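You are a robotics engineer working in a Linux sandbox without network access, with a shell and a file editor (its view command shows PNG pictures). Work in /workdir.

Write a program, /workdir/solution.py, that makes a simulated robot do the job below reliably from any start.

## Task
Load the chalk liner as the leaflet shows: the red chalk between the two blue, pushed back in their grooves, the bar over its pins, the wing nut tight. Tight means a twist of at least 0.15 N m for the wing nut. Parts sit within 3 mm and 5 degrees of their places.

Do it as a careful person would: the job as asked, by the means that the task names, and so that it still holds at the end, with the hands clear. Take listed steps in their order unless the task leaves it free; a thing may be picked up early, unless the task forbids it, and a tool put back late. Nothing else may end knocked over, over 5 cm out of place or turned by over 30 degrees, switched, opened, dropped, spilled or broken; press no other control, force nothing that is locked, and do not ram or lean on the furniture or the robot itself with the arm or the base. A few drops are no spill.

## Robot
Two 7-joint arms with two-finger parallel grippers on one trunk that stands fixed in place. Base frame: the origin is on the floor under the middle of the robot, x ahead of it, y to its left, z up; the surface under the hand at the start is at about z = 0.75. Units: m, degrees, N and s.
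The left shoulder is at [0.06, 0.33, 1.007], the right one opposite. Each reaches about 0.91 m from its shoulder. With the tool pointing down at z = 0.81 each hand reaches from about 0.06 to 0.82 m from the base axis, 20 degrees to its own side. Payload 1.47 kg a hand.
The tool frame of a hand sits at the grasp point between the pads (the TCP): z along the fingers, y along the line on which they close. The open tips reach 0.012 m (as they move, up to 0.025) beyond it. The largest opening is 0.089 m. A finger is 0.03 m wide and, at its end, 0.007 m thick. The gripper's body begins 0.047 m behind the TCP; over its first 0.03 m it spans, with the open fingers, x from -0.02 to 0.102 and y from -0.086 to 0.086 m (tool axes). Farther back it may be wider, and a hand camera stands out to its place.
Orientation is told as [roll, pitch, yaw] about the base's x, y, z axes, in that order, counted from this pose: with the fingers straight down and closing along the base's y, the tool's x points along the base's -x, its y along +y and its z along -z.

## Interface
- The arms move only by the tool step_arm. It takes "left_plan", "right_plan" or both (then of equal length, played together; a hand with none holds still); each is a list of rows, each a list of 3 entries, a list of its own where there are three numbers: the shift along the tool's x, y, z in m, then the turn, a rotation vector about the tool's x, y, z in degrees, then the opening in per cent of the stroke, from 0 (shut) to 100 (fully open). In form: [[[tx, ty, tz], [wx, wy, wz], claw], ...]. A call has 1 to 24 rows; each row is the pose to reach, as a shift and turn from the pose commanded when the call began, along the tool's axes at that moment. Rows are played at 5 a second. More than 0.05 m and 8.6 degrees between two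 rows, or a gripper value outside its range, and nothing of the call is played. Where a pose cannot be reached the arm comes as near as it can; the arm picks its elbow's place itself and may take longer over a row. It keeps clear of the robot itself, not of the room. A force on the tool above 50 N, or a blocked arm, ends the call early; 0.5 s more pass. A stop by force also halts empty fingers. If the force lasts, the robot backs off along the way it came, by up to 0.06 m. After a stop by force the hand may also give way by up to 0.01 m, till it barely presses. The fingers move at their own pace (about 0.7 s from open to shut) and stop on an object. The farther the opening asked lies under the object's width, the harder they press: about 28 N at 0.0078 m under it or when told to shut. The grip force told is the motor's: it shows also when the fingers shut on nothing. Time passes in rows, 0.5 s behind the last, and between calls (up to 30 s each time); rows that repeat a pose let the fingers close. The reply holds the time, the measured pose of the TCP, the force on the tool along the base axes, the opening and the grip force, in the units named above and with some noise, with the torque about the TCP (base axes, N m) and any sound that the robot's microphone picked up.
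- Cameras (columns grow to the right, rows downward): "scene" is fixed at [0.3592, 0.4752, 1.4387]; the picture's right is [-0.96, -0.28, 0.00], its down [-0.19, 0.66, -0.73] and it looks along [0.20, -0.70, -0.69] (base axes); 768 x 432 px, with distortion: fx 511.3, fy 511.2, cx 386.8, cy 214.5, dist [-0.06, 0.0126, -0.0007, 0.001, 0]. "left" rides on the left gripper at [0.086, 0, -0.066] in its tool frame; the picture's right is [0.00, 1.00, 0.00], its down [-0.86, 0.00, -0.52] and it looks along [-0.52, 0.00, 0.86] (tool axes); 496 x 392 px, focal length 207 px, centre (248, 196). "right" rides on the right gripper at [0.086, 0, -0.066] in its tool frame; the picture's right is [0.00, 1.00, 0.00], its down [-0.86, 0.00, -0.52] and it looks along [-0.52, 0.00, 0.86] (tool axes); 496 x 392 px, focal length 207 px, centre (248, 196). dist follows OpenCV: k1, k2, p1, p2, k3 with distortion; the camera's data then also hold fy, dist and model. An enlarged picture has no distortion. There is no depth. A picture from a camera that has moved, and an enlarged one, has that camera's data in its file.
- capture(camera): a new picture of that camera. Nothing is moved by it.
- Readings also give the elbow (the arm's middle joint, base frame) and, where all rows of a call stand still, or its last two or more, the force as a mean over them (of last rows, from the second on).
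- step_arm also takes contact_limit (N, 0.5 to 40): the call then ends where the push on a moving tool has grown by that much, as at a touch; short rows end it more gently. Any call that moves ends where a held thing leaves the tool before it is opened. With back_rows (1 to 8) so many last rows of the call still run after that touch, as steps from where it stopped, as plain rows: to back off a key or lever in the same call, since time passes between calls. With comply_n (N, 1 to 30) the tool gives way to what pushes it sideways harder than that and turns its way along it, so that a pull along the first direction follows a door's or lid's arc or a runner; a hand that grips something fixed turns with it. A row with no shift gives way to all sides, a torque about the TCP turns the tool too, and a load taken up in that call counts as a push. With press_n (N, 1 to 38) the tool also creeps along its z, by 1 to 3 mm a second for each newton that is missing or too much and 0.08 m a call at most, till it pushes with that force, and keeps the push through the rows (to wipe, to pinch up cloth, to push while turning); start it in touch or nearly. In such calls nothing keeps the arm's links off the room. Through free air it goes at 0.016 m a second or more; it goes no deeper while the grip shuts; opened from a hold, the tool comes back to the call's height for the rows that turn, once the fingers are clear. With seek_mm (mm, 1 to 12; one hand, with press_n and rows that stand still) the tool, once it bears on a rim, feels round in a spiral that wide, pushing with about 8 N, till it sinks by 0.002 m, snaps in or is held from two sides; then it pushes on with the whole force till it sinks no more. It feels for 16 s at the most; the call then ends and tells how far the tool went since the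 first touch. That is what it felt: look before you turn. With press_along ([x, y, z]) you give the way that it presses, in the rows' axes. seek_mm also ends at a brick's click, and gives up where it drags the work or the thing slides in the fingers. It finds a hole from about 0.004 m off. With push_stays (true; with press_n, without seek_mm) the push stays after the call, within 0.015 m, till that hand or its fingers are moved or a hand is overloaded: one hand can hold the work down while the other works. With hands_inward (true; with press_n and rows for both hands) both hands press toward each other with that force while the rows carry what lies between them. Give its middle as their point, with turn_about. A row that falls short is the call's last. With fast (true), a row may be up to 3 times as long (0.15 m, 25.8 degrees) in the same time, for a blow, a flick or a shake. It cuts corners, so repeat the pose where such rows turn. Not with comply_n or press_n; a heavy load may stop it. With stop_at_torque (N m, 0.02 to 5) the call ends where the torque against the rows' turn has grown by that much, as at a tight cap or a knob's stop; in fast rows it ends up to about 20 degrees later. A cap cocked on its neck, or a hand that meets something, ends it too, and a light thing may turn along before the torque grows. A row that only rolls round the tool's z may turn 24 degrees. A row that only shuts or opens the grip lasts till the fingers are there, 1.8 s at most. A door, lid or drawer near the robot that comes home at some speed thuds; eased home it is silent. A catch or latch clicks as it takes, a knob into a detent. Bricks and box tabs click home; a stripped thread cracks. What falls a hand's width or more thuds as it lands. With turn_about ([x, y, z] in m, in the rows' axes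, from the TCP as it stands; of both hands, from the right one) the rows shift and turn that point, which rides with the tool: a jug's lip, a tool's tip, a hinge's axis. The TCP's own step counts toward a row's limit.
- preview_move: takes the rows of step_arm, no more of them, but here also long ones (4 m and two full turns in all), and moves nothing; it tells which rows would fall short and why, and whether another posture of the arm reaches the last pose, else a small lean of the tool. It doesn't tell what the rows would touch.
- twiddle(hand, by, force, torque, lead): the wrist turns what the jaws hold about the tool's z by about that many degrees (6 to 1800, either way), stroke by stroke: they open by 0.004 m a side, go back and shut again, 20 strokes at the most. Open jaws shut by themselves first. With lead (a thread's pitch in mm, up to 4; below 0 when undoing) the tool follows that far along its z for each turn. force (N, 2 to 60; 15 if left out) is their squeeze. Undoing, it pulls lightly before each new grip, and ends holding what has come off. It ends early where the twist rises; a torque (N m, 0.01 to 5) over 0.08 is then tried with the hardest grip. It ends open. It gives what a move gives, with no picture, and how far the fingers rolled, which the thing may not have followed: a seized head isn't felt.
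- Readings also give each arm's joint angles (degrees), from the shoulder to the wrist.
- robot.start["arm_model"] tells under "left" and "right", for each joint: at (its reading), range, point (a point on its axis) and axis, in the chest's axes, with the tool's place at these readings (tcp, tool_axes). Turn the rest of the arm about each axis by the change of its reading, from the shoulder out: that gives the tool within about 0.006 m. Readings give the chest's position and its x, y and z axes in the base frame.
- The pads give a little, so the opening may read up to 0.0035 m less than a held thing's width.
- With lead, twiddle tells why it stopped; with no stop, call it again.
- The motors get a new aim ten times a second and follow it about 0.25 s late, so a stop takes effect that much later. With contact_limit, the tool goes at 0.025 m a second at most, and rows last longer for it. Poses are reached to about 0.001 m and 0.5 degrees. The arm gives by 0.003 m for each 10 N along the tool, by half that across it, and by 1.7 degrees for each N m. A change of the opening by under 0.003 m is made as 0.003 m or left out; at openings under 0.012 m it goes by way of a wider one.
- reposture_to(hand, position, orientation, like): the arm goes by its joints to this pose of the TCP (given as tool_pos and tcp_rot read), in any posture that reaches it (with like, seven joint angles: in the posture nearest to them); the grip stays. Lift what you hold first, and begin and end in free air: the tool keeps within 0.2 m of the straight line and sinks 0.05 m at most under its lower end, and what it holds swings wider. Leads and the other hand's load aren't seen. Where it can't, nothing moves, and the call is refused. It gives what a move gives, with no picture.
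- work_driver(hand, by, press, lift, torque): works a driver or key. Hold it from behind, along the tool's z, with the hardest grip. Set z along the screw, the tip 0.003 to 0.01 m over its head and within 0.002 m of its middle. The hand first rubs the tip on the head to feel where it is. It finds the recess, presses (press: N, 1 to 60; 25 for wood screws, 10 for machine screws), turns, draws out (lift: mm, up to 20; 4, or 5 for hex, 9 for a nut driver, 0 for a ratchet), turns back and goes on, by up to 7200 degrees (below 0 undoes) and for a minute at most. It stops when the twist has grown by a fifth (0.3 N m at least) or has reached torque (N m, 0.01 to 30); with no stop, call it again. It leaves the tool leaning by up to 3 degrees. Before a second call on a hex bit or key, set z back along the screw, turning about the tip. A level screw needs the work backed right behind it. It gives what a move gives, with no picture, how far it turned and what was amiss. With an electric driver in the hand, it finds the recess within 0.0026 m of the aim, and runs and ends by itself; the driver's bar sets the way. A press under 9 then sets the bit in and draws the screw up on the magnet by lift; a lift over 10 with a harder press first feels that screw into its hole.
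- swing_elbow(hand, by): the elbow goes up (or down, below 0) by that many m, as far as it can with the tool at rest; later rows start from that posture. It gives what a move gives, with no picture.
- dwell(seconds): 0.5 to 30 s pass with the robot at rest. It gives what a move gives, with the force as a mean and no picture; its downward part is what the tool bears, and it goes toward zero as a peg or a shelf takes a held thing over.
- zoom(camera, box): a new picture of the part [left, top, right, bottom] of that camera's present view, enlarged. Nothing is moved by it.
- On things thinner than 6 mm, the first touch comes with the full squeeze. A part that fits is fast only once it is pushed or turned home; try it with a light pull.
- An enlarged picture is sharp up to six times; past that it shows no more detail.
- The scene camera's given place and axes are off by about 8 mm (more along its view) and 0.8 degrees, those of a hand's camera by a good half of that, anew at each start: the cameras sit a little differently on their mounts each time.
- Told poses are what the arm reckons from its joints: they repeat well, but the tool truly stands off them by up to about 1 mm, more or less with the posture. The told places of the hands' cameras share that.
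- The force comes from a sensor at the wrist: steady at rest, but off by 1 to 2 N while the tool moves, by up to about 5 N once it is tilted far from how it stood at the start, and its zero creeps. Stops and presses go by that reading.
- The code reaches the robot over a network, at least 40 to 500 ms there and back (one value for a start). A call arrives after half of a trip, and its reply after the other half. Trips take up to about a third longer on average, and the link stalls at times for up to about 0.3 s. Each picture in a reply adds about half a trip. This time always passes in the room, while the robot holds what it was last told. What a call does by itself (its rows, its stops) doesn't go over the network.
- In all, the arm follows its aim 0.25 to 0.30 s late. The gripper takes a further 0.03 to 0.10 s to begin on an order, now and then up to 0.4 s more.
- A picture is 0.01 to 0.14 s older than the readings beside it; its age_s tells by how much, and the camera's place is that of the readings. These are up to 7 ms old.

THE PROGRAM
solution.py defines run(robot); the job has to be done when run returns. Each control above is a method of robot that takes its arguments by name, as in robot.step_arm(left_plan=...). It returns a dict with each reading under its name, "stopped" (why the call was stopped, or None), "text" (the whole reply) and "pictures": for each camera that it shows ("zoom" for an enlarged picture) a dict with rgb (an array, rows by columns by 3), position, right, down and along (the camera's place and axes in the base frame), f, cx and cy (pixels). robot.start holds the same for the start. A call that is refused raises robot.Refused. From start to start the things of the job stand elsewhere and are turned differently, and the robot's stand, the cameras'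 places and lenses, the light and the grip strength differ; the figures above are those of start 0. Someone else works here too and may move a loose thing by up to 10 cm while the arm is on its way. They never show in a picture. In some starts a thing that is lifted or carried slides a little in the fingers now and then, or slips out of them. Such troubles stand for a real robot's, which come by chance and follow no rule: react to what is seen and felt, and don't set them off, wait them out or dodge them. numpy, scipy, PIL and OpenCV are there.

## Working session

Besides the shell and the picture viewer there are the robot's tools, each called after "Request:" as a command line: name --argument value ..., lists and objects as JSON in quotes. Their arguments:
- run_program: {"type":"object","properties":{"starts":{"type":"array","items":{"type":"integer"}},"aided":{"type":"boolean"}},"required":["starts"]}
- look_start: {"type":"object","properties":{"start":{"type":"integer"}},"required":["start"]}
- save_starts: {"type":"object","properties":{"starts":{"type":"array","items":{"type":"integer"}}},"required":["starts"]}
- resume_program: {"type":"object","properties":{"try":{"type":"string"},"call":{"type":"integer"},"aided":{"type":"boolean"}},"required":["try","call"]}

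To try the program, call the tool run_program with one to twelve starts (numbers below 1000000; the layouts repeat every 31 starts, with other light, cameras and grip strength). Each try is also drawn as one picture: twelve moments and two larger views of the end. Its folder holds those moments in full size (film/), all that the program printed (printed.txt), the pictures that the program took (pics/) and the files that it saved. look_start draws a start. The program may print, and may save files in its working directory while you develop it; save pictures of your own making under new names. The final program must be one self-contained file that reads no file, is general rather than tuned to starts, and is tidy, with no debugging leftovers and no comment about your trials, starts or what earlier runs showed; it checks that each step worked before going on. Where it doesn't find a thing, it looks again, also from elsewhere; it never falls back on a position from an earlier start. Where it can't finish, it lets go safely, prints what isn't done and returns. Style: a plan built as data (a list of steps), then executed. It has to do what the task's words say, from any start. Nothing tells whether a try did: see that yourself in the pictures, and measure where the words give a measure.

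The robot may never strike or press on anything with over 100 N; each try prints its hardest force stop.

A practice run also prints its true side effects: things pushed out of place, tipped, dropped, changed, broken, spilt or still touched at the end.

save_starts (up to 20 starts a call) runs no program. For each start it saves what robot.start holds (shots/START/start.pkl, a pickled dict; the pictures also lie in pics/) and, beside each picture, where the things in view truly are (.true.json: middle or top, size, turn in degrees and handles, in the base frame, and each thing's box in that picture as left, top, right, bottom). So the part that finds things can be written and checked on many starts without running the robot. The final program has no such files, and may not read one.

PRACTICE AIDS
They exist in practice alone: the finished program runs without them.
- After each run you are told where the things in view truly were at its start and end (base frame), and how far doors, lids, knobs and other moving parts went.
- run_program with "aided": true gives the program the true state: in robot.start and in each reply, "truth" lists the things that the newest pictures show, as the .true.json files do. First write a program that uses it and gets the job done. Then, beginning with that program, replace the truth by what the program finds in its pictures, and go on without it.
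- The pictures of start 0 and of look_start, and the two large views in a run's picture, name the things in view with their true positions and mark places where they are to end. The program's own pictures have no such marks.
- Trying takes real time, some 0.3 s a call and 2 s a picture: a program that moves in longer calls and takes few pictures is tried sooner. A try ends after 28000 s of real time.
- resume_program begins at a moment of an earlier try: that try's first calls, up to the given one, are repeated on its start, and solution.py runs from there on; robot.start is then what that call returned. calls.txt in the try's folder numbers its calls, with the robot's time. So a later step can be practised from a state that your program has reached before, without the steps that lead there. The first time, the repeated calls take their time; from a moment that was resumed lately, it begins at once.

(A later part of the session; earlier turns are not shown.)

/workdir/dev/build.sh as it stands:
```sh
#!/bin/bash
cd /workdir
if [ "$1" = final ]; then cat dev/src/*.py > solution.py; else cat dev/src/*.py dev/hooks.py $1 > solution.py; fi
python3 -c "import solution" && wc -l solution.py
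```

```bash
cd /workdir; grep -n "==\|pick\|scoop\|rake\|put_down\|setback\|confirm\|done" runs/054_start36/trace.txt | cut -c1-210 | head -90
```

```text
5:[ 937.2] == ready_holder ()
6:[ 941.8]   confirm holder #4 True best 0.64 674.8 -120.5 763.8 -0.3 0.5 -1.7
11:[ 945.1]   confirm bar #6 True best 0.77 674.6 -142.2 790.9 2.1 4.2 -1.4
16:[ 946.5] pick bar right cost 0.58 w 45.0 tool [ 680.1 -143.3  811.9] z [ 0.    0.03 -1.  ] x [-1.    0.03  0.  ] held 6.0 0.0 21.0 -0.0 -175.7 -0.0 [-88.  88. 127. 113. -71. 122. -59.]
20:[ 965.2] put_down 515.3 -155.6 754.2 0.0 0.0 0.2 tool z [ 0.08  0.01 -1.  ] x [-1.   -0.01 -0.08] wrist_at -145
23:[ 976.1] done: the holder found and clear
24:[ 976.1] == seat_chalk (2,)
29:[ 979.6] done: a blue chalk back in the far groove
30:[ 979.6] == seat_chalk (1,)
35:[ 981.3] done: the red chalk back in the middle groove
36:[ 981.3] == seat_chalk (0,)
42:[ 984.7]   confirm blue chalk #15 True best 0.74 637.2 -172.9 778.1 0.3 -0.3 90.3
47:[ 988.0]   confirm blue chalk #17 True best 0.71 637.2 -173.9 778.1 0.3 -0.3 91.3
48:[ 988.0] pick blue chalk right cost 0.18 w 10.0 tool [ 638.  -207.9  796.2] z [ 0.  0. -1.] x [-0.02  1.    0.  ] held 34.0 0.0 18.1 180.0 0.0 -0.6 [-43.  89. 106.  98. -87. 105.  15.]
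64:[1019.6] done: a blue chalk back in the near groove
65:[1019.6] == seat_bar ()
66:[1021.9]   confirm bar #28 True best 0.90 515.5 -155.5 753.7 -0.2 -0.0 0.2
67:[1021.9] pick bar right cost 0.40 w 45.0 tool [ 515.5 -155.5  774.8] z [ 0. -0. -1.] x [-1. -0.  0.] held 0.0 0.0 21.0 0.0 180.0 0.0 [-54.  94. 106. 124. -84. 106.  30.]
70:[1035.5]   setback: the bar has left the fingers
71:[1035.5] == make_safe ()
73:[1041.9]   confirm bar #32 True best 0.80 516.1 -155.5 753.8 0.5 -0.0 0.3
74:[1041.9] == ready_holder ()
75:[1044.0]   confirm holder #33 True best 0.75 673.6 -118.3 763.2 -0.5 0.0 -2.4
76:[1044.0] done: the holder found and clear
77:[1044.0] == seat_chalk (2,)
82:[1045.8] done: a blue chalk back in the far groove
83:[1045.8] == seat_chalk (1,)
88:[1047.5] done: the red chalk back in the middle groove
89:[1047.5] == seat_chalk (0,)
94:[1049.2] done: a blue chalk back in the near groove
95:[1049.2] == seat_bar ()
96:[1051.0]   confirm bar #37 True best 0.93 515.8 -156.0 754.1 -0.2 0.1 0.3
97:[1051.0] pick bar right cost 0.40 w 45.0 tool [ 515.8 -155.9  775.1] z [ 0. -0. -1.] x [-1.   -0.01  0.  ] held 0.0 0.0 21.0 -0.0 -179.9 -0.0 [-49.  88. 103. 123. -82. 100.  95.]
110:[1083.9] done: the bar over its pins
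111:[1083.9] == check_chalks ()
124:[1089.0] done: the chalks still right back
125:[1089.0] == start_nut ()
126:[1091.0]   confirm wing nut #49 False best 0.03 517.1 -63.3 766.4 0.6 -0.4 -0.1
127:[1099.7]   confirm wing nut #52 True best 0.65 655.4 -143.4 801.4 110.5 -53.9 -31.5
128:[1099.7] scoop wing nut
129:[1099.7] pick wing nut right cost 0.98 w 19.5 tool [ 650.3 -147.4  818.9] z [ 0.  0. -1.] x [-0.64  0.77  0.  ] held -0.2 6.5 17.4 -2.2 88.9 -154.5 [-33.  85. 106.  81. -88. 106. -51.]
133:[1130.0]   confirm wing nut #55 True best 0.58 521.5 27.5 752.7 89.1 -29.0 -49.0
134:[1130.0] scoop wing nut
135:[1130.0] rake wing nut
137:[1159.3]   raked right 495.0 19.1 808.2 -174.4 -30.9 -18.2 [ -25.   94.   98.  113. -102.   94.   66.]
138:[1170.9]   confirm wing nut #58 True best 0.49 487.7 11.9 756.7 90.5 -39.8 -73.2
139:[1170.9] scoop wing nut
140:[1170.9] pick wing nut right cost 0.89 w 17.8 tool [479.4   9.1 776.4] z [ 0.  0. -1.] x [-0.34  0.94  0.  ] held -0.1 8.7 19.7 25.6 -114.5 114.8 [-20.  91. 105. 108. -86. 104. 109.]
144:[1206.4]   confirm wing nut #61 True best 0.52 522.9 25.8 756.6 86.4 -44.9 -67.6
145:[1206.4] pick wing nut right cost 1.50 w 17.3 tool [514.8  23.1 776.1] z [-0. -0. -1.] x [ 0.32 -0.95  0.  ] held -0.0 -8.6 19.5 -89.3 -12.9 -12.9 [-24.  92. 105. 102. -88. 105.  -2.]
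149:[1227.8] put_down 596.1 9.7 768.7 -16.9 118.8 118.8 tool z [ 0.05  0.02 -1.  ] x [-1.   -0.03 -0.05] wrist_at -134
152:[1246.5]   confirm wing nut #66 True best 0.56 596.0 9.6 768.7 1.6 126.5 126.5
153:[1246.5] pick wing nut right cost 1.58 w 34.8 tool [596.4  26.1 787.8] z [ 0. -0. -1.] x [0.03 1.   0.  ] held -16.5 0.0 19.1 -69.3 69.3 -69.3 [  -6.   83.   98.   63.  -87.  100. -102.]
155:[1258.9]   setback: the wing nut has rolled
156:[1258.9] == make_safe ()
157:[1261.0] == ready_holder ()
158:[1262.9]   confirm holder #68 True best 0.67 673.6 -118.8 763.0 -0.1 0.3 -2.6
163:[1264.7] done: the holder found and clear
164:[1264.7] == seat_chalk (2,)
169:[1266.4] done: a blue chalk back in the far groove
170:[1266.4] == seat_chalk (1,)
175:[1268.1] done: the red chalk back in the middle groove
176:[1268.1] == seat_chalk (0,)
181:[1269.8] done: a blue chalk back in the near groove
182:[1269.8] == seat_bar ()
187:[1271.5] done: the bar over its pins
188:[1271.5] == check_chalks ()
201:[1276.7] done: the chalks still right back
202:[1276.7] == start_nut ()
203:[1278.8]   confirm wing nut #77 True best 0.59 594.1 10.9 768.7 -23.3 114.1 113.6
204:[1278.8] pick wing nut right cost 1.18 w 34.8 tool [587.3  27.5 784.5] z [ 0.4  -0.01 -0.91] x [0.01 1.   0.  ] held -16.5 0.0 17.3 -69.2 69.2 -69.3 [  2.  81.  95.  60. -84.  99. 163.]
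208:[1299.3] put_down 514.9 -62.4 752.6 22.0 0.0 0.2 tool z [-0.1  -0.92 -0.39] x [ 0.05 -0.39  0.92] wrist_at 137
210:[1310.4]   setback: the right hand was stopped: stopped in row 6 (right hand): the held thing left the tool; the commanded pose is now the measured one
211:[1310.4] == make_safe ()
212:[1314.5]   confirm wing nut #81 False best 0.04 595.3 8.6 781.4 -16.1 115.2 118.0
213:[1323.5]   confirm wing nut #84 True best 0.54 505.2 -86.5 750.2 0.3 0.4 175.0
214:[1323.5] == ready_holder ()
215:[1330.7]   confirm holder #85 True best 0.72 673.6 -119.1 763.4 -0.2 -0.2 -2.6
220:[1332.3] done: the holder found and clear
221:[1332.3] == seat_chalk (2,)
226:[1333.6] done: a blue chalk back in the far groove
227:[1333.6] == seat_chalk (1,)
232:[1334.9] done: the red chalk back in the middle groove
233:[1334.9] == seat_chalk (0,)
238:[1336.2] done: a blue chalk back in the near groove
239:[1336.2] == seat_bar ()
244:[1337.5] done: the bar over its pins
245:[1337.5] == check_chalks ()
258:[1341.7] done: the chalks still right back
259:[1341.7] == start_nut ()
```

```bash
cd /workdir; dev/build.sh; rm -rf /tmp/src_055; cp -r dev/src /tmp/src_055
```

```text
2100 solution.py
```

Request:
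run_program --starts '[41,42,43,44,45,46,47,48,49,51,52,53]'

```text
start 41: the program ran to its end; ended at 646 s after 501 calls; force stops 0; side effects: none; picture: runs/055_start41/film.png
truly, at the start (base frame, m): blue chalk middle [0.626, -0.285, 0.775], turned -90.0 degrees; red chalk middle [0.581, -0.285, 0.775], turned -90.0 degrees; blue chalk middle [0.671, -0.285, 0.775], turned -90.0 degrees; clamp bar middle [0.62, 0.12, 0.774], turned 180.0 degrees; wing nut middle [0.715, 0.12, 0.771], turned -90.0 degrees; liner holder middle [0.625, -0.058, 0.781], turned 180.0 degrees; liner parts board middle [0.645, -0.08, 0.764], turned -90.0 degrees
truly, at the end (base frame, m): blue chalk middle [0.598, -0.148, 0.778], turned 97.0 degrees; red chalk middle [0.633, -0.145, 0.778], turned -84.0 degrees; blue chalk middle [0.668, -0.141, 0.778], turned 96.0 degrees; clamp bar middle [0.628, -0.105, 0.787], turned -174.0 degrees; wing nut middle [0.627, -0.095, 0.8], turned 34.0 degrees; index card middle [0.71, 0.32, 0.751], turned -87.0 degrees; manila folder cover middle [0.776, -0.571, 0.759], turned to -0.0 degrees (shut 0.0, open 182.0); white-clipped folder cover middle [0.789, -0.558, 0.766], turned to -0.0 degrees (shut 0.0, open 182.0); navy folder cover middle [0.777, -0.598, 0.754], turned to -0.0 degrees (shut 0.0, open 182.0); navy folder middle [0.782, -0.585, 0.752], turned -97.0 degrees; white-clipped folder middle [0.795, -0.545, 0.763], turned -98.0 degrees
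truly, parts that move: manila folder cover turns from 0 (shut) to 182 (open) degrees: -0 at the start, -0 to -0 on the way, -0 at the end; white-clipped folder cover turns from 0 (shut) to 182 (open) degrees: -0 at the start, -0 to -0 on the way, -0 at the end; navy folder cover turns from 0 (shut) to 182 (open) degrees: -0 at the start, -0 to -0 on the way, -0 at the end; stationery drawer slides from 0 (shut) to 270 (open) mm: 0 at the start, 0 to 0 on the way, 0 at the end
[156]   setback: the right hand was stopped: stopped in row 5 (right hand): the held thing left the tool; the commanded pose is now the measured one
[296]   setback: the wing nut is no longer where it was
[340]   setback: the left hand was stopped: stopped in row 1 (left hand): the held thing left the tool; the commanded pose is now the measured one

start 42: the program ran to its end; ended at 732 s after 564 calls; force stops 0; side effects: none; picture: runs/055_start42/film.png
truly, at the start (base frame, m): blue chalk middle [0.676, -0.335, 0.775], turned -90.0 degrees; red chalk middle [0.631, -0.335, 0.775], turned -90.0 degrees; blue chalk middle [0.721, -0.335, 0.775], turned -90.0 degrees; clamp bar middle [0.67, 0.07, 0.774], turned -180.0 degrees; wing nut middle [0.765, 0.07, 0.771], turned -90.0 degrees; liner holder middle [0.675, -0.108, 0.781], turned -180.0 degrees; liner parts board middle [0.695, -0.13, 0.764], turned -90.0 degrees
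truly, at the end (base frame, m): blue chalk middle [0.653, -0.186, 0.778], turned 94.0 degrees; red chalk middle [0.688, -0.184, 0.778], turned 94.0 degrees; blue chalk middle [0.722, -0.181, 0.778], turned 94.0 degrees; clamp bar middle [0.685, -0.144, 0.787], turned -176.0 degrees; wing nut middle [0.684, -0.135, 0.8], turned 114.0 degrees
truly, parts that move: stationery drawer slides from 0 (shut) to 270 (open) mm: 0 at the start, 0 to 0 on the way, 0 at the end; white-clipped folder cover turns from 0 (shut) to 182 (open) degrees: -0 at the start, -0 to -0 on the way, -0 at the end; navy folder cover turns from 0 (shut) to 182 (open) degrees: -0 at the start, -0 to -0 on the way, -0 at the end
[272]   setback: the left hand was stopped: stopped in row 14 (left hand): the held thing left the tool; the commanded pose is now the measured one
[340]   setback: there is no room beside the wing nut
[411]   setback: the wing nut is no longer where it was

start 43: the program ran to its end; ended at 628 s after 433 calls; force stops 0; side effects: none; picture: runs/055_start43/film.png
truly, at the start (base frame, m): blue chalk middle [0.676, -0.235, 0.775], turned -90.0 degrees; red chalk middle [0.631, -0.235, 0.775], turned -90.0 degrees; blue chalk middle [0.721, -0.235, 0.775], turned -90.0 degrees; clamp bar middle [0.67, 0.17, 0.774], turned 180.0 degrees; wing nut middle [0.765, 0.17, 0.771], turned -90.0 degrees; stationery drawer middle [0.464, 0.05, 0.637], slid to 0.0 (shut 0.0, open 0.27); liner holder middle [0.675, -0.008, 0.781], turned 180.0 degrees; liner parts board middle [0.695, -0.03, 0.764], turned -90.0 degrees
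truly, at the end (base frame, m): blue chalk middle [0.647, -0.082, 0.778], turned 93.0 degrees; red chalk middle [0.682, -0.08, 0.778], turned 93.0 degrees; blue chalk middle [0.717, -0.078, 0.778], turned 93.0 degrees; clamp bar middle [0.68, -0.04, 0.787], turned -177.0 degrees; wing nut middle [0.679, -0.031, 0.8], turned 115.0 degrees; index card middle [0.76, 0.37, 0.751], turned -87.0 degrees
truly, parts that move: stationery drawer slides from 0 (shut) to 270 (open) mm: 0 at the start, 0 to 0 on the way, 0 at the end; cleaning drawer slides from 0 (shut) to 270 (open) mm: 0 at the start, 0 to 0 on the way, 0 at the end; white-clipped folder cover turns from 0 (shut) to 182 (open) degrees: -0 at the start, -0 to -0 on the way, -0 at the end; navy folder cover turns from 0 (shut) to 182 (open) degrees: -0 at the start, -0 to -0 on the way, -0 at the end

start 44: the program ran to its end; ended at 917 s after 442 calls; force stops 0; side effects: none; picture: runs/055_start44/film.png
truly, at the start (base frame, m): blue chalk middle [0.676, -0.185, 0.775], turned -90.0 degrees; red chalk middle [0.631, -0.185, 0.775], turned -90.0 degrees; blue chalk middle [0.721, -0.185, 0.775], turned -90.0 degrees; clamp bar middle [0.67, 0.22, 0.774], turned 180.0 degrees; wing nut middle [0.765, 0.22, 0.771], turned -90.0 degrees; liner holder middle [0.675, 0.042, 0.781], turned 180.0 degrees; stationery drawer middle [0.464, 0.1, 0.637], slid to 0.0 (shut 0.0, open 0.27); liner parts board middle [0.695, 0.02, 0.764], turned -90.0 degrees; index card middle [0.76, 0.42, 0.751], turned -87.0 degrees
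truly, at the end (base frame, m): blue chalk middle [0.641, -0.037, 0.778], turned 90.0 degrees; red chalk middle [0.675, -0.036, 0.778], turned 91.0 degrees; blue chalk middle [0.711, -0.036, 0.778], turned 90.0 degrees; clamp bar middle [0.66, -0.004, 0.796], turned 167.0 degrees; wing nut middle [0.765, 0.22, 0.771], turned -90.0 degrees; index card middle [0.76, 0.42, 0.751], turned -87.0 degrees
truly, parts that move: stationery drawer slides from 0 (shut) to 270 (open) mm: 0 at the start, 0 to 0 on the way, 0 at the end; cleaning drawer slides from 0 (shut) to 270 (open) mm: 0 at the start, 0 to 0 on the way, 0 at the end; white-clipped folder cover turns from 0 (shut) to 182 (open) degrees: -0 at the start, -0 to -0 on the way, -0 at the end; navy folder cover turns from 0 (shut) to 182 (open) degrees: -0 at the start, -0 to -0 on the way, -0 at the end
[136]   setback: the right hand was stopped: stopped in row 1 (right hand): the held thing left the tool; the commanded pose is now the measured one
[321]   setback: the left hand was stopped: stopped in row 5 (left hand): the held thing left the tool; the commanded pose is now the measured one
[354]   setback: the bar is no longer where it was
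[380]   setback: there is no room beside the bar
[420]   setback: the left hand was stopped: stopped in row 7 (left hand): the held thing left the tool; the commanded pose is now the measured one
[453]   setback: the left hand was stopped: stopped in row 6 (left hand): the held thing left the tool; the commanded pose is now the measured one
[485]   setback: the left hand was stopped: stopped in row 6 (left hand): the held thing left the tool; the commanded pose is now the measured one
[524]   setback: the left hand was stopped: stopped in row 7 (left hand): the held thing left the tool; the commanded pose is now the measured one
[565]   setback: the blue chalk lies where no hand can take it
[662]   setback: the red chalk is nowhere to be seen
[671]   setback: the holder is no longer where it was
[679]   setback: the holder is no longer where it was
[704]   setback: the blue chalk lies where no hand can take it
[748]   setback: the blue chalk lies where no hand can take it
[792]   setback: the blue chalk lies where no hand can take it
[836]   setback: the blue chalk lies where no hand can take it
[880]   setback: the blue chalk lies where no hand can take it
[917] NOT DONE: a blue chalk back in the far groove; the red chalk back in the middle groove; a blue chalk back in the near groove; the bar over its pins; the chalks still right back; the wing nut on its thread; the chalks not shaken out; the wing nut run down; the chalks right back before they are clamped; the wing nut tight; every part seen in its place; the hands clear

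start 45: the program ran to its end; ended at 704 s after 511 calls; force stops 0; side effects: none; picture: runs/055_start45/film.png
truly, at the start (base frame, m): blue chalk middle [0.726, -0.335, 0.775], turned -90.0 degrees; red chalk middle [0.681, -0.335, 0.775], turned -90.0 degrees; blue chalk middle [0.771, -0.335, 0.775], turned -90.0 degrees; clamp bar middle [0.72, 0.07, 0.774], turned 180.0 degrees; wing nut middle [0.825, 0.058, 0.768], turned 71.0 degrees
truly, at the end (base frame, m): blue chalk middle [0.776, -0.18, 0.778], turned 94.0 degrees; red chalk middle [0.741, -0.183, 0.778], turned 94.0 degrees; blue chalk middle [0.706, -0.186, 0.778], turned 94.0 degrees; clamp bar middle [0.738, -0.143, 0.787], turned -176.0 degrees; wing nut middle [0.738, -0.134, 0.8], turned 112.0 degrees
truly, parts that move: stationery drawer slides from 0 (shut) to 270 (open) mm: 0 at the start, 0 to 0 on the way, 0 at the end; white-clipped folder cover turns from 0 (shut) to 182 (open) degrees: -0 at the start, -0 to -0 on the way, -0 at the end; manila folder cover turns from 0 (shut) to 182 (open) degrees: -0 at the start, -0 to -0 on the way, -0 at the end; navy folder cover turns from 0 (shut) to 182 (open) degrees: -0 at the start, -0 to -0 on the way, -0 at the end
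[389]   setback: the wing nut is no longer where it was

start 46: the program ran to its end; ended at 606 s after 421 calls; force stops 0; side effects: none; picture: runs/055_start46/film.png
truly, at the start (base frame, m): blue chalk middle [0.676, -0.185, 0.775], turned -90.0 degrees; red chalk middle [0.631, -0.185, 0.775], turned -90.0 degrees; blue chalk middle [0.721, -0.185, 0.775], turned -90.0 degrees; clamp bar middle [0.67, 0.22, 0.774], turned 180.0 degrees; wing nut middle [0.765, 0.22, 0.771], turned -90.0 degrees; cleaning drawer middle [0.463, -0.7, 0.637], slid to 0.0 (shut 0.0, open 0.27)
truly, at the end (base frame, m): blue chalk middle [0.642, -0.044, 0.778], turned 86.0 degrees; red chalk middle [0.676, -0.046, 0.778], turned 86.0 degrees; blue chalk middle [0.711, -0.048, 0.778], turned 86.0 degrees; clamp bar middle [0.679, -0.007, 0.787], turned 176.0 degrees; wing nut middle [0.679, 0.003, 0.8], turned 36.0 degrees; index card middle [0.76, 0.42, 0.751], turned -87.0 degrees
truly, parts that move: cleaning drawer slides from 0 (shut) to 270 (open) mm: 0 at the start, 0 to 0 on the way, 0 at the end; stationery drawer slides from 0 (shut) to 270 (open) mm: 0 at the start, 0 to 0 on the way, 0 at the end; white-clipped folder cover turns from 0 (shut) to 182 (open) degrees: -0 at the start, -0 to -0 on the way, -0 at the end; manila folder cover turns from 0 (shut) to 182 (open) degrees: -0 at the start, -0 to -0 on the way, -0 at the end; navy folder cover turns from 0 (shut) to 182 (open) degrees: -0 at the start, -0 to -0 on the way, -0 at the end

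start 47: the program ran to its end; ended at 1101 s after 744 calls; force stops 0; side effects: none; picture: runs/055_start47/film.png
truly, at the start (base frame, m): blue chalk middle [0.626, -0.185, 0.775], turned -90.0 degrees; red chalk middle [0.581, -0.185, 0.775], turned -90.0 degrees; blue chalk middle [0.671, -0.185, 0.775], turned -90.0 degrees; clamp bar middle [0.62, 0.22, 0.774], turned 180.0 degrees; wing nut middle [0.732, 0.215, 0.768], turned -109.0 degrees; liner holder middle [0.625, 0.042, 0.781], turned 180.0 degrees; liner parts board middle [0.645, 0.02, 0.764], turned -90.0 degrees; stationery drawer middle [0.414, 0.1, 0.637], slid to 0.0 (shut 0.0, open 0.27)
truly, at the end (base frame, m): blue chalk middle [0.656, -0.048, 0.778], turned 84.0 degrees; red chalk middle [0.621, -0.044, 0.778], turned 84.0 degrees; blue chalk middle [0.586, -0.04, 0.778], turned 84.0 degrees; clamp bar middle [0.625, -0.005, 0.787], turned 174.0 degrees; wing nut middle [0.626, 0.005, 0.8], turned 31.0 degrees; index card middle [0.71, 0.42, 0.751], turned -87.0 degrees; manila folder cover middle [0.776, -0.471, 0.759], turned to -0.0 degrees (shut 0.0, open 182.0); navy folder cover middle [0.777, -0.498, 0.754], turned to -0.0 degrees (shut 0.0, open 182.0); white-clipped folder cover middle [0.789, -0.458, 0.766], turned to -0.0 degrees (shut 0.0, open 182.0); navy folder middle [0.782, -0.485, 0.752], turned -97.0 degrees; cleaning drawer middle [0.413, -0.7, 0.637], slid to 0.0 (shut 0.0, open 0.27); white-clipped folder middle [0.795, -0.445, 0.763], turned -98.0 degrees; rubber stamp middle [0.81, 0.43, 0.789], turned -85.0 degrees
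truly, parts that move: stationery drawer slides from 0 (shut) to 270 (open) mm: 0 at the start, 0 to 0 on the way, 0 at the end; manila folder cover turns from 0 (shut) to 182 (open) degrees: -0 at the start, -0 to -0 on the way, -0 at the end; navy folder cover turns from 0 (shut) to 182 (open) degrees: -0 at the start, -0 to -0 on the way, -0 at the end; white-clipped folder cover turns from 0 (shut) to 182 (open) degrees: -0 at the start, -0 to -0 on the way, -0 at the end; cleaning drawer slides from 0 (shut) to 270 (open) mm: 0 at the start, 0 to 0 on the way, 0 at the end
[317]   setback: the right hand was stopped: stopped in row 10 (right hand): the held thing left the tool; the commanded pose is now the measured one
[339]   setback: the red chalk is no longer where it was
[512]   setback: the wing nut has rolled
[585]   setback: the right hand was stopped: stopped in row 15 (right hand): the held thing left the tool; the commanded pose is now the measured one
[642]   setback: the right hand was stopped: stopped in row 11 (right hand): the held thing left the tool; the commanded pose is now the measured one
[794]   setback: the right hand falls short of its pose

start 48: the program ran to its end; ended at 1080 s after 666 calls; force stops 0; side effects: none; picture: runs/055_start48/film.png
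truly, at the start (base frame, m): blue chalk middle [0.626, -0.235, 0.775], turned -90.0 degrees; red chalk middle [0.581, -0.235, 0.775], turned -90.0 degrees; blue chalk middle [0.671, -0.235, 0.775], turned -90.0 degrees; clamp bar middle [0.62, 0.17, 0.774], turned 180.0 degrees; wing nut middle [0.715, 0.185, 0.768], turned 97.0 degrees; liner holder middle [0.625, -0.008, 0.781], turned 180.0 degrees; liner parts board middle [0.645, -0.03, 0.764], turned -90.0 degrees
truly, at the end (base frame, m): red chalk middle [0.645, -0.086, 0.778], turned 98.0 degrees; blue chalk middle [0.679, -0.081, 0.778], turned 98.0 degrees; clamp bar middle [0.639, -0.047, 0.787], turned -172.0 degrees; wing nut middle [0.638, -0.037, 0.8], turned -145.0 degrees; index card middle [0.71, 0.37, 0.751], turned -87.0 degrees; manila folder cover middle [0.776, -0.521, 0.759], turned to -0.0 degrees (shut 0.0, open 182.0); manila folder middle [0.779, -0.508, 0.757], turned -97.0 degrees; white-clipped folder cover middle [0.789, -0.508, 0.766], turned to -0.0 degrees (shut 0.0, open 182.0); navy folder cover middle [0.777, -0.548, 0.754], turned to -0.0 degrees (shut 0.0, open 182.0); navy folder middle [0.782, -0.535, 0.752], turned -97.0 degrees; white-clipped folder middle [0.795, -0.495, 0.763], turned -98.0 degrees; rubber stamp middle [0.81, 0.38, 0.789], turned -85.0 degrees; cleaning drawer middle [0.413, -0.75, 0.637], slid to 0.0 (shut 0.0, open 0.27)
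truly, parts that move: manila folder cover turns from 0 (shut) to 182 (open) degrees: -0 at the start, -0 to -0 on the way, -0 at the end; white-clipped folder cover turns from 0 (shut) to 182 (open) degrees: -0 at the start, -0 to -0 on the way, -0 at the end; navy folder cover turns from 0 (shut) to 182 (open) degrees: -0 at the start, -0 to -0 on the way, -0 at the end; cleaning drawer slides from 0 (shut) to 270 (open) mm: 0 at the start, 0 to 0 on the way, 0 at the end; stationery drawer slides from 0 (shut) to 270 (open) mm: 0 at the start, 0 to 0 on the way, 0 at the end
[380]   setback: the left hand was stopped: stopped in row 9 (left hand): the held thing left the tool; the commanded pose is now the measured one
[518]   setback: the wing nut does not come up
[620]   setback: the left hand was stopped: stopped in row 1 (left hand): the held thing left the tool; the commanded pose is now the measured one

start 49: the program ran to its end; ended at 858 s after 518 calls; force stops 0; side effects: none; picture: runs/055_start49/film.png
truly, at the start (base frame, m): blue chalk middle [0.626, -0.285, 0.775], turned -90.0 degrees; red chalk middle [0.581, -0.285, 0.775], turned -90.0 degrees; blue chalk middle [0.671, -0.285, 0.775], turned -90.0 degrees; clamp bar middle [0.62, 0.12, 0.774], turned 180.0 degrees; wing nut middle [0.7, 0.139, 0.768], turned -72.0 degrees; liner holder middle [0.625, -0.058, 0.781], turned 180.0 degrees; liner parts board middle [0.645, -0.08, 0.764], turned -90.0 degrees
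truly, at the end (base frame, m): blue chalk middle [0.671, -0.134, 0.778], turned 96.0 degrees; red chalk middle [0.636, -0.137, 0.778], turned -84.0 degrees; blue chalk middle [0.602, -0.141, 0.778], turned 96.0 degrees; clamp bar middle [0.633, -0.097, 0.787], turned -175.0 degrees; wing nut middle [0.632, -0.088, 0.8], turned 39.0 degrees; index card middle [0.71, 0.32, 0.751], turned -87.0 degrees; manila folder cover middle [0.776, -0.571, 0.759], turned to -0.0 degrees (shut 0.0, open 182.0); white-clipped folder cover middle [0.789, -0.558, 0.766], turned to -0.0 degrees (shut 0.0, open 182.0); navy folder cover middle [0.777, -0.598, 0.754], turned to -0.0 degrees (shut 0.0, open 182.0); navy folder middle [0.782, -0.585, 0.752], turned -97.0 degrees; white-clipped folder middle [0.795, -0.545, 0.763], turned -98.0 degrees
truly, parts that move: manila folder cover turns from 0 (shut) to 182 (open) degrees: -0 at the start, -0 to -0 on the way, -0 at the end; white-clipped folder cover turns from 0 (shut) to 182 (open) degrees: -0 at the start, -0 to -0 on the way, -0 at the end; navy folder cover turns from 0 (shut) to 182 (open) degrees: -0 at the start, -0 to -0 on the way, -0 at the end; stationery drawer slides from 0 (shut) to 270 (open) mm: 0 at the start, 0 to 0 on the way, 0 at the end

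start 51: the program ran to its end; ended at 699 s after 534 calls; force stops 0; side effects: none; picture: runs/055_start51/film.png
truly, at the start (base frame, m): blue chalk middle [0.626, -0.135, 0.775], turned -90.0 degrees; red chalk middle [0.581, -0.135, 0.775], turned -90.0 degrees; blue chalk middle [0.671, -0.135, 0.775], turned -90.0 degrees; clamp bar middle [0.62, 0.27, 0.774], turned 180.0 degrees; wing nut middle [0.715, 0.27, 0.771], turned -90.0 degrees; liner holder middle [0.625, 0.092, 0.781], turned 180.0 degrees; liner parts board middle [0.645, 0.07, 0.764], turned -90.0 degrees; stationery drawer middle [0.414, 0.15, 0.637], slid to 0.0 (shut 0.0, open 0.27); index card middle [0.71, 0.47, 0.751], turned -87.0 degrees
truly, at the end (base frame, m): blue chalk middle [0.669, 0.006, 0.778], turned 87.0 degrees; red chalk middle [0.634, 0.008, 0.778], turned 87.0 degrees; blue chalk middle [0.599, 0.01, 0.778], turned 87.0 degrees; clamp bar middle [0.636, 0.048, 0.787], turned 177.0 degrees; wing nut middle [0.637, 0.057, 0.8], turned 41.0 degrees; navy folder cover middle [0.777, -0.448, 0.754], turned to -0.0 degrees (shut 0.0, open 182.0); manila folder cover middle [0.776, -0.421, 0.759], turned to -0.0 degrees (shut 0.0, open 182.0); white-clipped folder cover middle [0.789, -0.408, 0.766], turned to -0.0 degrees (shut 0.0, open 182.0); navy folder middle [0.782, -0.435, 0.752], turned -97.0 degrees; white-clipped folder middle [0.795, -0.395, 0.763], turned -98.0 degrees
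truly, parts that move: stationery drawer slides from 0 (shut) to 270 (open) mm: 0 at the start, 0 to 0 on the way, 0 at the end; navy folder cover turns from 0 (shut) to 182 (open) degrees: -0 at the start, -0 to -0 on the way, -0 at the end; manila folder cover turns from 0 (shut) to 182 (open) degrees: -0 at the start, -0 to -0 on the way, -0 at the end; white-clipped folder cover turns from 0 (shut) to 182 (open) degrees: -0 at the start, -0 to -0 on the way, -0 at the end
[292]   setback: the nut has not stayed on the stud
[338]   setback: the wing nut has moved

start 52: the program ran to its end; ended at 630 s after 503 calls; force stops 0; side effects: none; picture: runs/055_start52/film.png
truly, at the start (base frame, m): blue chalk middle [0.726, -0.335, 0.775], turned -90.0 degrees; red chalk middle [0.681, -0.335, 0.775], turned -90.0 degrees; blue chalk middle [0.771, -0.335, 0.775], turned -90.0 degrees; clamp bar middle [0.72, 0.07, 0.774], turned 180.0 degrees; wing nut middle [0.815, 0.07, 0.771], turned -90.0 degrees
truly, at the end (base frame, m): blue chalk middle [0.703, -0.185, 0.778], turned 98.0 degrees; red chalk middle [0.738, -0.181, 0.778], turned 97.0 degrees; blue chalk middle [0.773, -0.176, 0.778], turned 97.0 degrees; clamp bar middle [0.733, -0.141, 0.787], turned -173.0 degrees; wing nut middle [0.731, -0.131, 0.8], turned 122.0 degrees
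truly, parts that move: stationery drawer slides from 0 (shut) to 270 (open) mm: 0 at the start, 0 to 0 on the way, 0 at the end; white-clipped folder cover turns from 0 (shut) to 182 (open) degrees: -0 at the start, -0 to -0 on the way, -0 at the end; manila folder cover turns from 0 (shut) to 182 (open) degrees: -0 at the start, -0 to -0 on the way, -0 at the end; navy folder cover turns from 0 (shut) to 182 (open) degrees: -0 at the start, -0 to -0 on the way, -0 at the end
[276]   setback: the right hand was stopped: stopped in row 2 (right hand): the held thing left the tool; the commanded pose is now the measured one

start 53: the program ran to its end; ended at 637 s after 469 calls; force stops 0; side effects: none; picture: runs/055_start53/film.png
truly, at the start (base frame, m): blue chalk middle [0.626, -0.135, 0.775], turned -90.0 degrees; red chalk middle [0.581, -0.135, 0.775], turned -90.0 degrees; blue chalk middle [0.671, -0.135, 0.775], turned -90.0 degrees; clamp bar middle [0.62, 0.27, 0.774], turned 180.0 degrees; wing nut middle [0.718, 0.252, 0.768], turned -170.0 degrees; index card middle [0.71, 0.47, 0.751], turned -87.0 degrees; liner holder middle [0.625, 0.092, 0.781], turned 180.0 degrees; rubber stamp middle [0.81, 0.48, 0.789], turned -85.0 degrees; liner parts board middle [0.645, 0.07, 0.764], turned -90.0 degrees; liner leaflet middle [0.871, 0.105, 0.883], turned -89.0 degrees; stationery drawer middle [0.414, 0.15, 0.637], slid to 0.0 (shut 0.0, open 0.27)
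truly, at the end (base frame, m): blue chalk middle [0.599, 0.003, 0.778], turned 91.0 degrees; red chalk middle [0.634, 0.004, 0.778], turned 91.0 degrees; blue chalk middle [0.669, 0.005, 0.778], turned 91.0 degrees; clamp bar middle [0.633, 0.044, 0.787], turned -179.0 degrees; wing nut middle [0.633, 0.053, 0.8], turned -145.0 degrees; index card middle [0.71, 0.47, 0.751], turned -87.0 degrees; cleaning drawer middle [0.413, -0.65, 0.637], slid to 0.0 (shut 0.0, open 0.27); navy folder cover middle [0.777, -0.448, 0.754], turned to -0.0 degrees (shut 0.0, open 182.0); manila folder cover middle [0.776, -0.421, 0.759], turned to -0.0 degrees (shut 0.0, open 182.0); white-clipped folder cover middle [0.789, -0.408, 0.766], turned to -0.0 degrees (shut 0.0, open 182.0); navy folder middle [0.782, -0.435, 0.752], turned -97.0 degrees; white-clipped folder middle [0.795, -0.395, 0.763], turned -98.0 degrees
truly, parts that move: stationery drawer slides from 0 (shut) to 270 (open) mm: 0 at the start, 0 to 0 on the way, 0 at the end; cleaning drawer slides from 0 (shut) to 270 (open) mm: 0 at the start, 0 to 0 on the way, 0 at the end; navy folder cover turns from 0 (shut) to 182 (open) degrees: -0 at the start, -0 to -0 on the way, -0 at the end; manila folder cover turns from 0 (shut) to 182 (open) degrees: -0 at the start, -0 to -0 on the way, -0 at the end; white-clipped folder cover turns from 0 (shut) to 182 (open) degrees: -0 at the start, -0 to -0 on the way, -0 at the end
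[158]   setback: the red chalk does not come up
```

```bash
cd /workdir; grep -n "==\|pick\|scoop\|rake\|put_down\|setback\|confirm\|STOP\|held\|see bar\|SOUND" runs/055_start44/trace.txt | cut -c1-230 | sed -n 30,170p
```

```text
62:[ 225.0]   held #34 46.3 0.0 19.5 -0.2 178.8 0.0 score ['0.76', '0.76'] w 9.9 [-10.  62.  57.  69. -52.  74. -46.]
64:[ 229.0]   held #36 46.2 -0.1 18.2 -0.0 -179.2 -0.0 score ['0.78', '0.78'] w 9.9 [-12.  64.  59.  70. -53.  73. -46.]
67:[ 234.3]   held #38 46.2 -0.3 17.9 -0.6 -178.8 -0.0 score ['0.78', '0.78'] w 9.6 [-10.  65.  57.  69. -54.  73. -45.]
74:[ 243.7] == seat_chalk (0,)
75:[ 246.4]   confirm blue chalk #40 True best 0.78 676.2 -184.4 775.1 0.3 -0.3 90.5
76:[ 246.4] pick blue chalk right cost 0.61 w 10.0 tool [ 675.8 -138.4  793.7] z [ 0.  0. -1.] x [ 0.01 -1.    0.  ] held 46.0 0.0 18.6 -0.0 179.6 0.0 [-34.  48.  62.  88. -44.  71. -25.]
79:[ 265.3]   held #43 46.6 0.1 18.9 -0.9 178.7 0.0 score ['0.83', '0.83'] w 9.9 [ -6.  49.  33.  79. -28.  60. 122.]
81:[ 274.6]   held #45 46.8 0.1 17.9 -0.3 180.0 0.0 score ['0.76', '0.77'] w 9.9 [-18.  59.  62.  82. -52.  69. -42.]
83:[ 278.6]   held #47 46.8 0.0 18.4 -0.3 179.0 0.0 score ['0.79', '0.79'] w 9.9 [-17.  60.  60.  82. -53.  69. -41.]
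86:[ 282.9]   held #49 46.8 -0.1 17.3 -0.0 -179.3 -0.0 score ['0.82', '0.82'] w 9.9 [-17.  60.  60.  82. -53.  68. -41.]
93:[ 292.1] == seat_bar ()
94:[ 301.6]   confirm bar #51 True best 0.74 670.2 219.2 773.9 -0.7 0.0 -0.4
95:[ 301.6] pick bar left cost 0.00 w 45.0 tool [670.2 219.4 790.7] z [-0.   -0.01 -1.  ] x [ 1.   -0.01  0.  ] held 0.0 -0.0 16.7 -180.0 -0.0 -0.0 [-36.  57.  68.  81. -52.  77. -66.]
96:[ 307.2]   see bar #52 True score 0.80 n 234 moved [ 0.2  0.4 -0.1] at 670.4 219.6 773.9 -0.1 -0.1 -0.3
97:[ 312.9]   see bar #53 True score 0.82 n 234 moved [-0.3  0.1 -0. ] at 670.1 219.7 773.8 -0.1 0.1 -0.3
98:[ 317.1]   held #54 -0.7 -0.4 17.8 -179.2 -0.6 -0.8 score ['0.79', '0.79'] w 44.9 [-27.  53.  51.  86. -43.  62.  34.]
99:[ 321.2] STOP left stopped in row 5 (left hand): the held thing left the tool; the commanded pose is now the measured one at [671.7 130.4 829.4] F [ 0.3 -0.1  0. ] M [0.01 0.03 0.  ]
100:[ 321.2]   setback: the left hand was stopped: stopped in row 5 (left hand): the held thing left the tool; the commanded pose is now the measured one
101:[ 321.2] == make_safe ()
102:[ 329.2]   confirm bar #56 True best 0.79 671.0 169.3 769.3 11.9 0.9 -0.9
103:[ 329.2] == ready_holder ()
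104:[ 332.6]   confirm holder #57 True best 0.80 675.1 25.1 763.1 -0.2 0.1 -0.0
106:[ 332.6] == seat_chalk (2,)
112:[ 335.5] == seat_chalk (1,)
118:[ 337.5] == seat_chalk (0,)
124:[ 339.4] == seat_bar ()
125:[ 342.1]   confirm bar #61 True best 0.75 670.9 169.1 769.3 13.0 0.9 -1.1
126:[ 342.1] pick bar left cost 1.83 w 45.0 tool [670.9 168.  790.3] z [ 0.    0.05 -1.  ] x [-1.    0.02  0.  ] held 0.0 -0.0 21.0 -0.0 -178.9 0.0 [-18.  42.  49.  89. -34.  65.  78.]
127:[ 353.6]   see bar #62 False score 0.21 n 234 moved [0. 0. 0.] at 670.9 169.1 769.3 13.0 0.9 -1.1
128:[ 353.6]   setback: the bar is no longer where it was
129:[ 353.6] == make_safe ()
130:[ 356.1] == ready_holder ()
131:[ 358.7]   confirm holder #63 True best 0.78 675.1 25.2 763.2 0.0 -0.0 -0.1
133:[ 358.7] == seat_chalk (2,)
139:[ 361.2] == seat_chalk (1,)
145:[ 363.2] == seat_chalk (0,)
151:[ 365.2] == seat_bar ()
152:[ 372.0]   confirm bar #68 True best 0.76 737.5 166.4 768.7 9.8 0.9 -0.3
153:[ 372.0] pick bar left cost 1.11 w 45.0 tool [737.5 164.7 789.7] z [ 0.    0.08 -1.  ] x [-1.    0.01  0.  ] held -0.0 0.0 21.0 -0.0 -179.0 0.0 [-20.  60.  60.  64. -50.  80. -28.]
154:[ 380.3]   see bar #69 True score 0.81 n 226 moved [ 1.1 -0.2 -2.1] at 738.6 166.2 766.7 0.2 0.4 -0.3
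155:[ 380.3]   setback: there is no room beside the bar
156:[ 380.3] == make_safe ()
157:[ 382.9] == ready_holder ()
158:[ 385.4]   confirm holder #70 True best 0.78 675.1 25.1 763.2 0.0 -0.1 -0.2
160:[ 385.4] == seat_chalk (2,)
166:[ 388.5] == seat_chalk (1,)
172:[ 391.3] == seat_chalk (0,)
178:[ 393.2] == seat_bar ()
179:[ 396.1]   confirm bar #74 True best 0.70 737.4 166.2 769.2 10.9 0.8 -0.8
180:[ 396.1] pick bar left cost 1.11 w 45.0 tool [737.4 164.1 790.2] z [ 0.    0.1  -0.99] x [-1.    0.02  0.  ] held -0.0 0.0 21.0 -0.0 -179.1 0.0 [-18.  64.  61.  58. -53.  82. -50.]
181:[ 402.5]   see bar #75 True score 0.82 n 226 moved [ 0.8 -0.3 -0.5] at 738.1 165.9 768.7 10.8 -0.8 -0.5
182:[ 408.4]   see bar #76 True score 0.86 n 229 moved [-0.6  0.1  0.9] at 737.5 166.0 769.6 10.8 -0.3 -0.5
183:[ 413.4]   held #77 0.9 -0.3 20.4 0.1 179.8 -7.2 score ['0.83', '0.84'] w 45.5 [  -6.   74.   61.   47.  -63.   84. -146.]
184:[ 419.6] STOP left stopped in row 7 (left hand): the held thing left the tool; the commanded pose is now the measured one at [663.2  64.9 832.6] F [0.1 0.  0.1] M [-0.01  0.   -0.01]
185:[ 419.6]   setback: the left hand was stopped: stopped in row 7 (left hand): the held thing left the tool; the commanded pose is now the measured one
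186:[ 419.6] == make_safe ()
187:[ 427.6]   confirm bar #79 True best 0.79 678.5 115.7 783.0 -0.5 0.1 -0.2
188:[ 427.6] == ready_holder ()
189:[ 431.1]   confirm holder #80 True best 0.83 675.1 25.1 763.2 -0.2 0.0 -0.1
190:[ 433.4]   confirm bar #81 True best 0.80 678.7 115.8 783.0 -0.6 0.1 -0.2
191:[ 433.4] pick bar left cost 0.40 w 45.0 tool [678.7 116.  804.1] z [-0.   -0.01 -1.  ] x [-1.  0.  0.] held 0.0 0.0 21.0 0.0 -179.9 -0.0 [-23.  54.  63.  77. -48.  77. -40.]
192:[ 438.8]   see bar #82 True score 0.91 n 234 moved [ 0.3 -0.4  0.1] at 679.0 115.4 783.1 0.0 -0.1 -0.2
193:[ 444.5]   see bar #83 True score 0.87 n 234 moved [-0.1 -0.1  0.1] at 678.8 115.3 783.2 0.1 -0.2 -0.3
194:[ 449.1]   held #84 0.3 -0.3 21.6 -0.4 179.6 -0.9 score ['0.83', '0.83'] w 44.9 [ -19.   69.   70.   72.  -63.   79. -134.]
195:[ 449.1] put_down 514.9 84.0 754.3 0.0 0.0 0.5 tool z [-0.01 -0.01 -1.  ] x [-1.   -0.01  0.01] wrist_at 136
196:[ 453.1] STOP left stopped in row 6 (left hand): the held thing left the tool; the commanded pose is now the measured one at [587.9  97.1 826.6] F [ 0.3 -0.2 -0.1] M [0.01 0.04 0.  ]
197:[ 453.1]   setback: the left hand was stopped: stopped in row 6 (left hand): the held thing left the tool; the commanded pose is now the measured one
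198:[ 453.1] == make_safe ()
199:[ 460.8]   confirm bar #86 True best 0.91 631.0 105.9 775.8 -0.3 -12.4 0.8
200:[ 460.8] == ready_holder ()
201:[ 463.7]   confirm holder #87 True best 0.79 675.0 25.1 763.1 0.1 -0.0 -0.1
202:[ 465.9]   confirm bar #88 True best 0.79 630.8 105.8 775.9 -0.8 -12.6 0.5
203:[ 465.9] pick bar left cost 0.72 w 45.0 tool [620.3 106.  796.9] z [ 0.   -0.01 -1.  ] x [-1.   -0.01  0.  ] held -10.5 0.0 21.0 0.0 167.4 -0.0 [-26.  57.  69.  81. -53.  77. -75.]
204:[ 471.1]   see bar #89 True score 0.89 n 234 moved [ 0.4 -0.2 -0.2] at 631.2 105.5 775.6 0.2 -13.3 0.6
205:[ 476.9]   see bar #90 True score 0.90 n 234 moved [-0.1 -0.2  0.6] at 631.1 105.4 776.2 0.2 -13.0 0.8
206:[ 481.2]   held #91 -10.0 -0.3 20.1 -0.1 167.1 -1.1 score ['0.88', '0.88'] w 45.2 [ -27.   65.   72.   90.  -63.   73. -125.]
207:[ 481.2] put_down 514.9 84.0 754.3 0.0 0.0 0.5 tool z [-0.22 -0.02 -0.97] x [-0.97 -0.01  0.22] wrist_at 136
208:[ 484.8] STOP left stopped in row 6 (left hand): the held thing left the tool; the commanded pose is now the measured one at [522.6  85.5 827. ] F [-0.1  0.   0.1] M [ 0.   -0.01  0.  ]
209:[ 484.8]   setback: the left hand was stopped: stopped in row 6 (left hand): the held thing left the tool; the commanded pose is now the measured one
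210:[ 484.8] == make_safe ()
211:[ 492.4]   confirm bar #93 True best 0.92 571.6 92.6 762.8 -0.7 -11.0 0.3
212:[ 492.4] == ready_holder ()
213:[ 495.3]   confirm holder #94 True best 0.78 675.0 25.3 763.2 0.0 -0.0 -0.2
215:[ 495.3] == seat_chalk (2,)
221:[ 497.8] == seat_chalk (1,)
227:[ 499.9] == seat_chalk (0,)
233:[ 501.8] == seat_bar ()
234:[ 504.3]   confirm bar #98 True best 0.82 572.0 92.4 762.9 -1.1 -10.7 0.3
235:[ 504.3] pick bar left cost 0.68 w 45.0 tool [564.3  92.7 778.9] z [ 0.1  -0.02 -0.99] x [-0.99 -0.01 -0.1 ] held -6.0 0.0 16.7 0.0 175.3 0.0 [-36.  48.  72. 103. -50.  68. -48.]
236:[ 509.5]   see bar #99 True score 0.89 n 234 moved [-0.2 -0.2 -0.1] at 571.8 92.2 762.8 0.1 -11.2 0.4
237:[ 515.5]   see bar #100 True score 0.91 n 234 moved [ 0.1 -0.4  0.1] at 571.9 91.9 762.9 0.1 -11.2 0.4
238:[ 519.8]   held #101 -5.5 -0.3 17.3 -0.5 174.8 -1.6 score ['0.91', '0.91'] w 44.9 [ -34.   60.   73.  108.  -70.   63. -112.]
239:[ 524.2] STOP left stopped in row 7 (left hand): the held thing left the tool; the commanded pose is now the measured one at [671.6   4.5 832.4] F [0.8 0.6 0. ] M [-0.06  0.08 -0.01]
240:[ 524.2]   setback: the left hand was stopped: stopped in row 7 (left hand): the held thing left the tool; the commanded pose is now the measured one
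241:[ 524.2] == make_safe ()
242:[ 527.5]   confirm bar #102 False best 0.47 571.5 91.5 777.7 0.0 -11.2 0.3
243:[ 549.2]   confirm bar #105 True best 0.56 690.6 -64.7 787.0 0.0 0.1 -0.3
244:[ 549.2] == ready_holder ()
245:[ 554.3]   confirm holder #106 True best 0.52 675.2 25.2 763.1 -0.0 0.2 0.0
247:[ 554.3] == seat_chalk (2,)
252:[ 560.8]   confirm blue chalk #108 True best 0.74 710.4 -36.6 778.1 -0.0 0.0 90.1
256:[ 565.0]   confirm blue chalk #110 True best 0.54 710.5 -36.6 778.2 -0.0 0.0 90.1
257:[ 565.0] scoop blue chalk
258:[ 565.0] rake blue chalk
259:[ 565.0]   setback: the blue chalk lies where no hand can take it
260:[ 565.0] == make_safe ()
261:[ 565.0] == ready_holder ()
262:[ 597.8]   confirm holder #111 True best 0.52 675.1 25.0 763.1 0.0 0.1 -0.0
264:[ 597.8] == seat_chalk (2,)
270:[ 601.8] == seat_chalk (1,)
275:[ 606.9]   confirm red chalk #114 False best 0.19 675.4 -36.7 778.2 -0.2 0.1 -89.7
276:[ 613.8]   confirm red chalk #117 False best 0.26 673.0 -69.3 778.2 -0.0 0.0 87.4
277:[ 615.7]   confirm red chalk #118 False best 0.26 673.1 -69.3 778.2 -0.0 0.0 87.5
279:[ 662.2]   setback: the red chalk is nowhere to be seen
280:[ 662.2] == make_safe ()
281:[ 662.2] == ready_holder ()
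282:[ 666.8]   confirm holder #137 True best 0.47 675.0 24.9 763.1 0.1 0.0 -0.2
284:[ 666.8] == seat_chalk (2,)
286:[ 671.2]   setback: the holder is no longer where it was
287:[ 671.2] == make_safe ()
288:[ 671.2] == ready_holder ()
289:[ 674.6]   confirm holder #139 True best 0.45 675.0 24.9 763.1 -0.0 0.1 -0.1
291:[ 674.6] == seat_chalk (2,)
293:[ 679.1]   setback: the holder is no longer where it was
294:[ 679.1] == make_safe ()
295:[ 679.1] == ready_holder ()
296:[ 681.8]   confirm holder #141 False best 0.45 675.0 24.9 763.1 -0.0 0.1 -0.1
297:[ 692.5]   confirm holder #143 True best 0.51 675.1 24.8 763.1 0.0 0.2 0.0
299:[ 692.5] == seat_chalk (2,)
304:[ 698.8]   confirm blue chalk #145 True best 0.58 710.6 -36.8 778.1 -0.0 0.0 90.2
308:[ 704.4]   confirm blue chalk #147 True best 0.58 710.4 -36.8 778.1 -0.0 0.0 90.2
309:[ 704.4] scoop blue chalk
310:[ 704.4] rake blue chalk
311:[ 704.4]   setback: the blue chalk lies where no hand can take it
312:[ 704.4] == make_safe ()
313:[ 704.4] == ready_holder ()
314:[ 737.3]   confirm holder #148 True best 0.49 675.1 25.1 763.0 0.0 0.0 0.0
316:[ 737.3] == seat_chalk (2,)
321:[ 744.0]   confirm blue chalk #150 True best 0.58 710.4 -36.5 778.1 -0.0 0.0 90.1
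325:[ 748.2]   confirm blue chalk #152 True best 0.58 710.4 -36.7 778.2 -0.0 0.0 90.2
326:[ 748.2] scoop blue chalk
```

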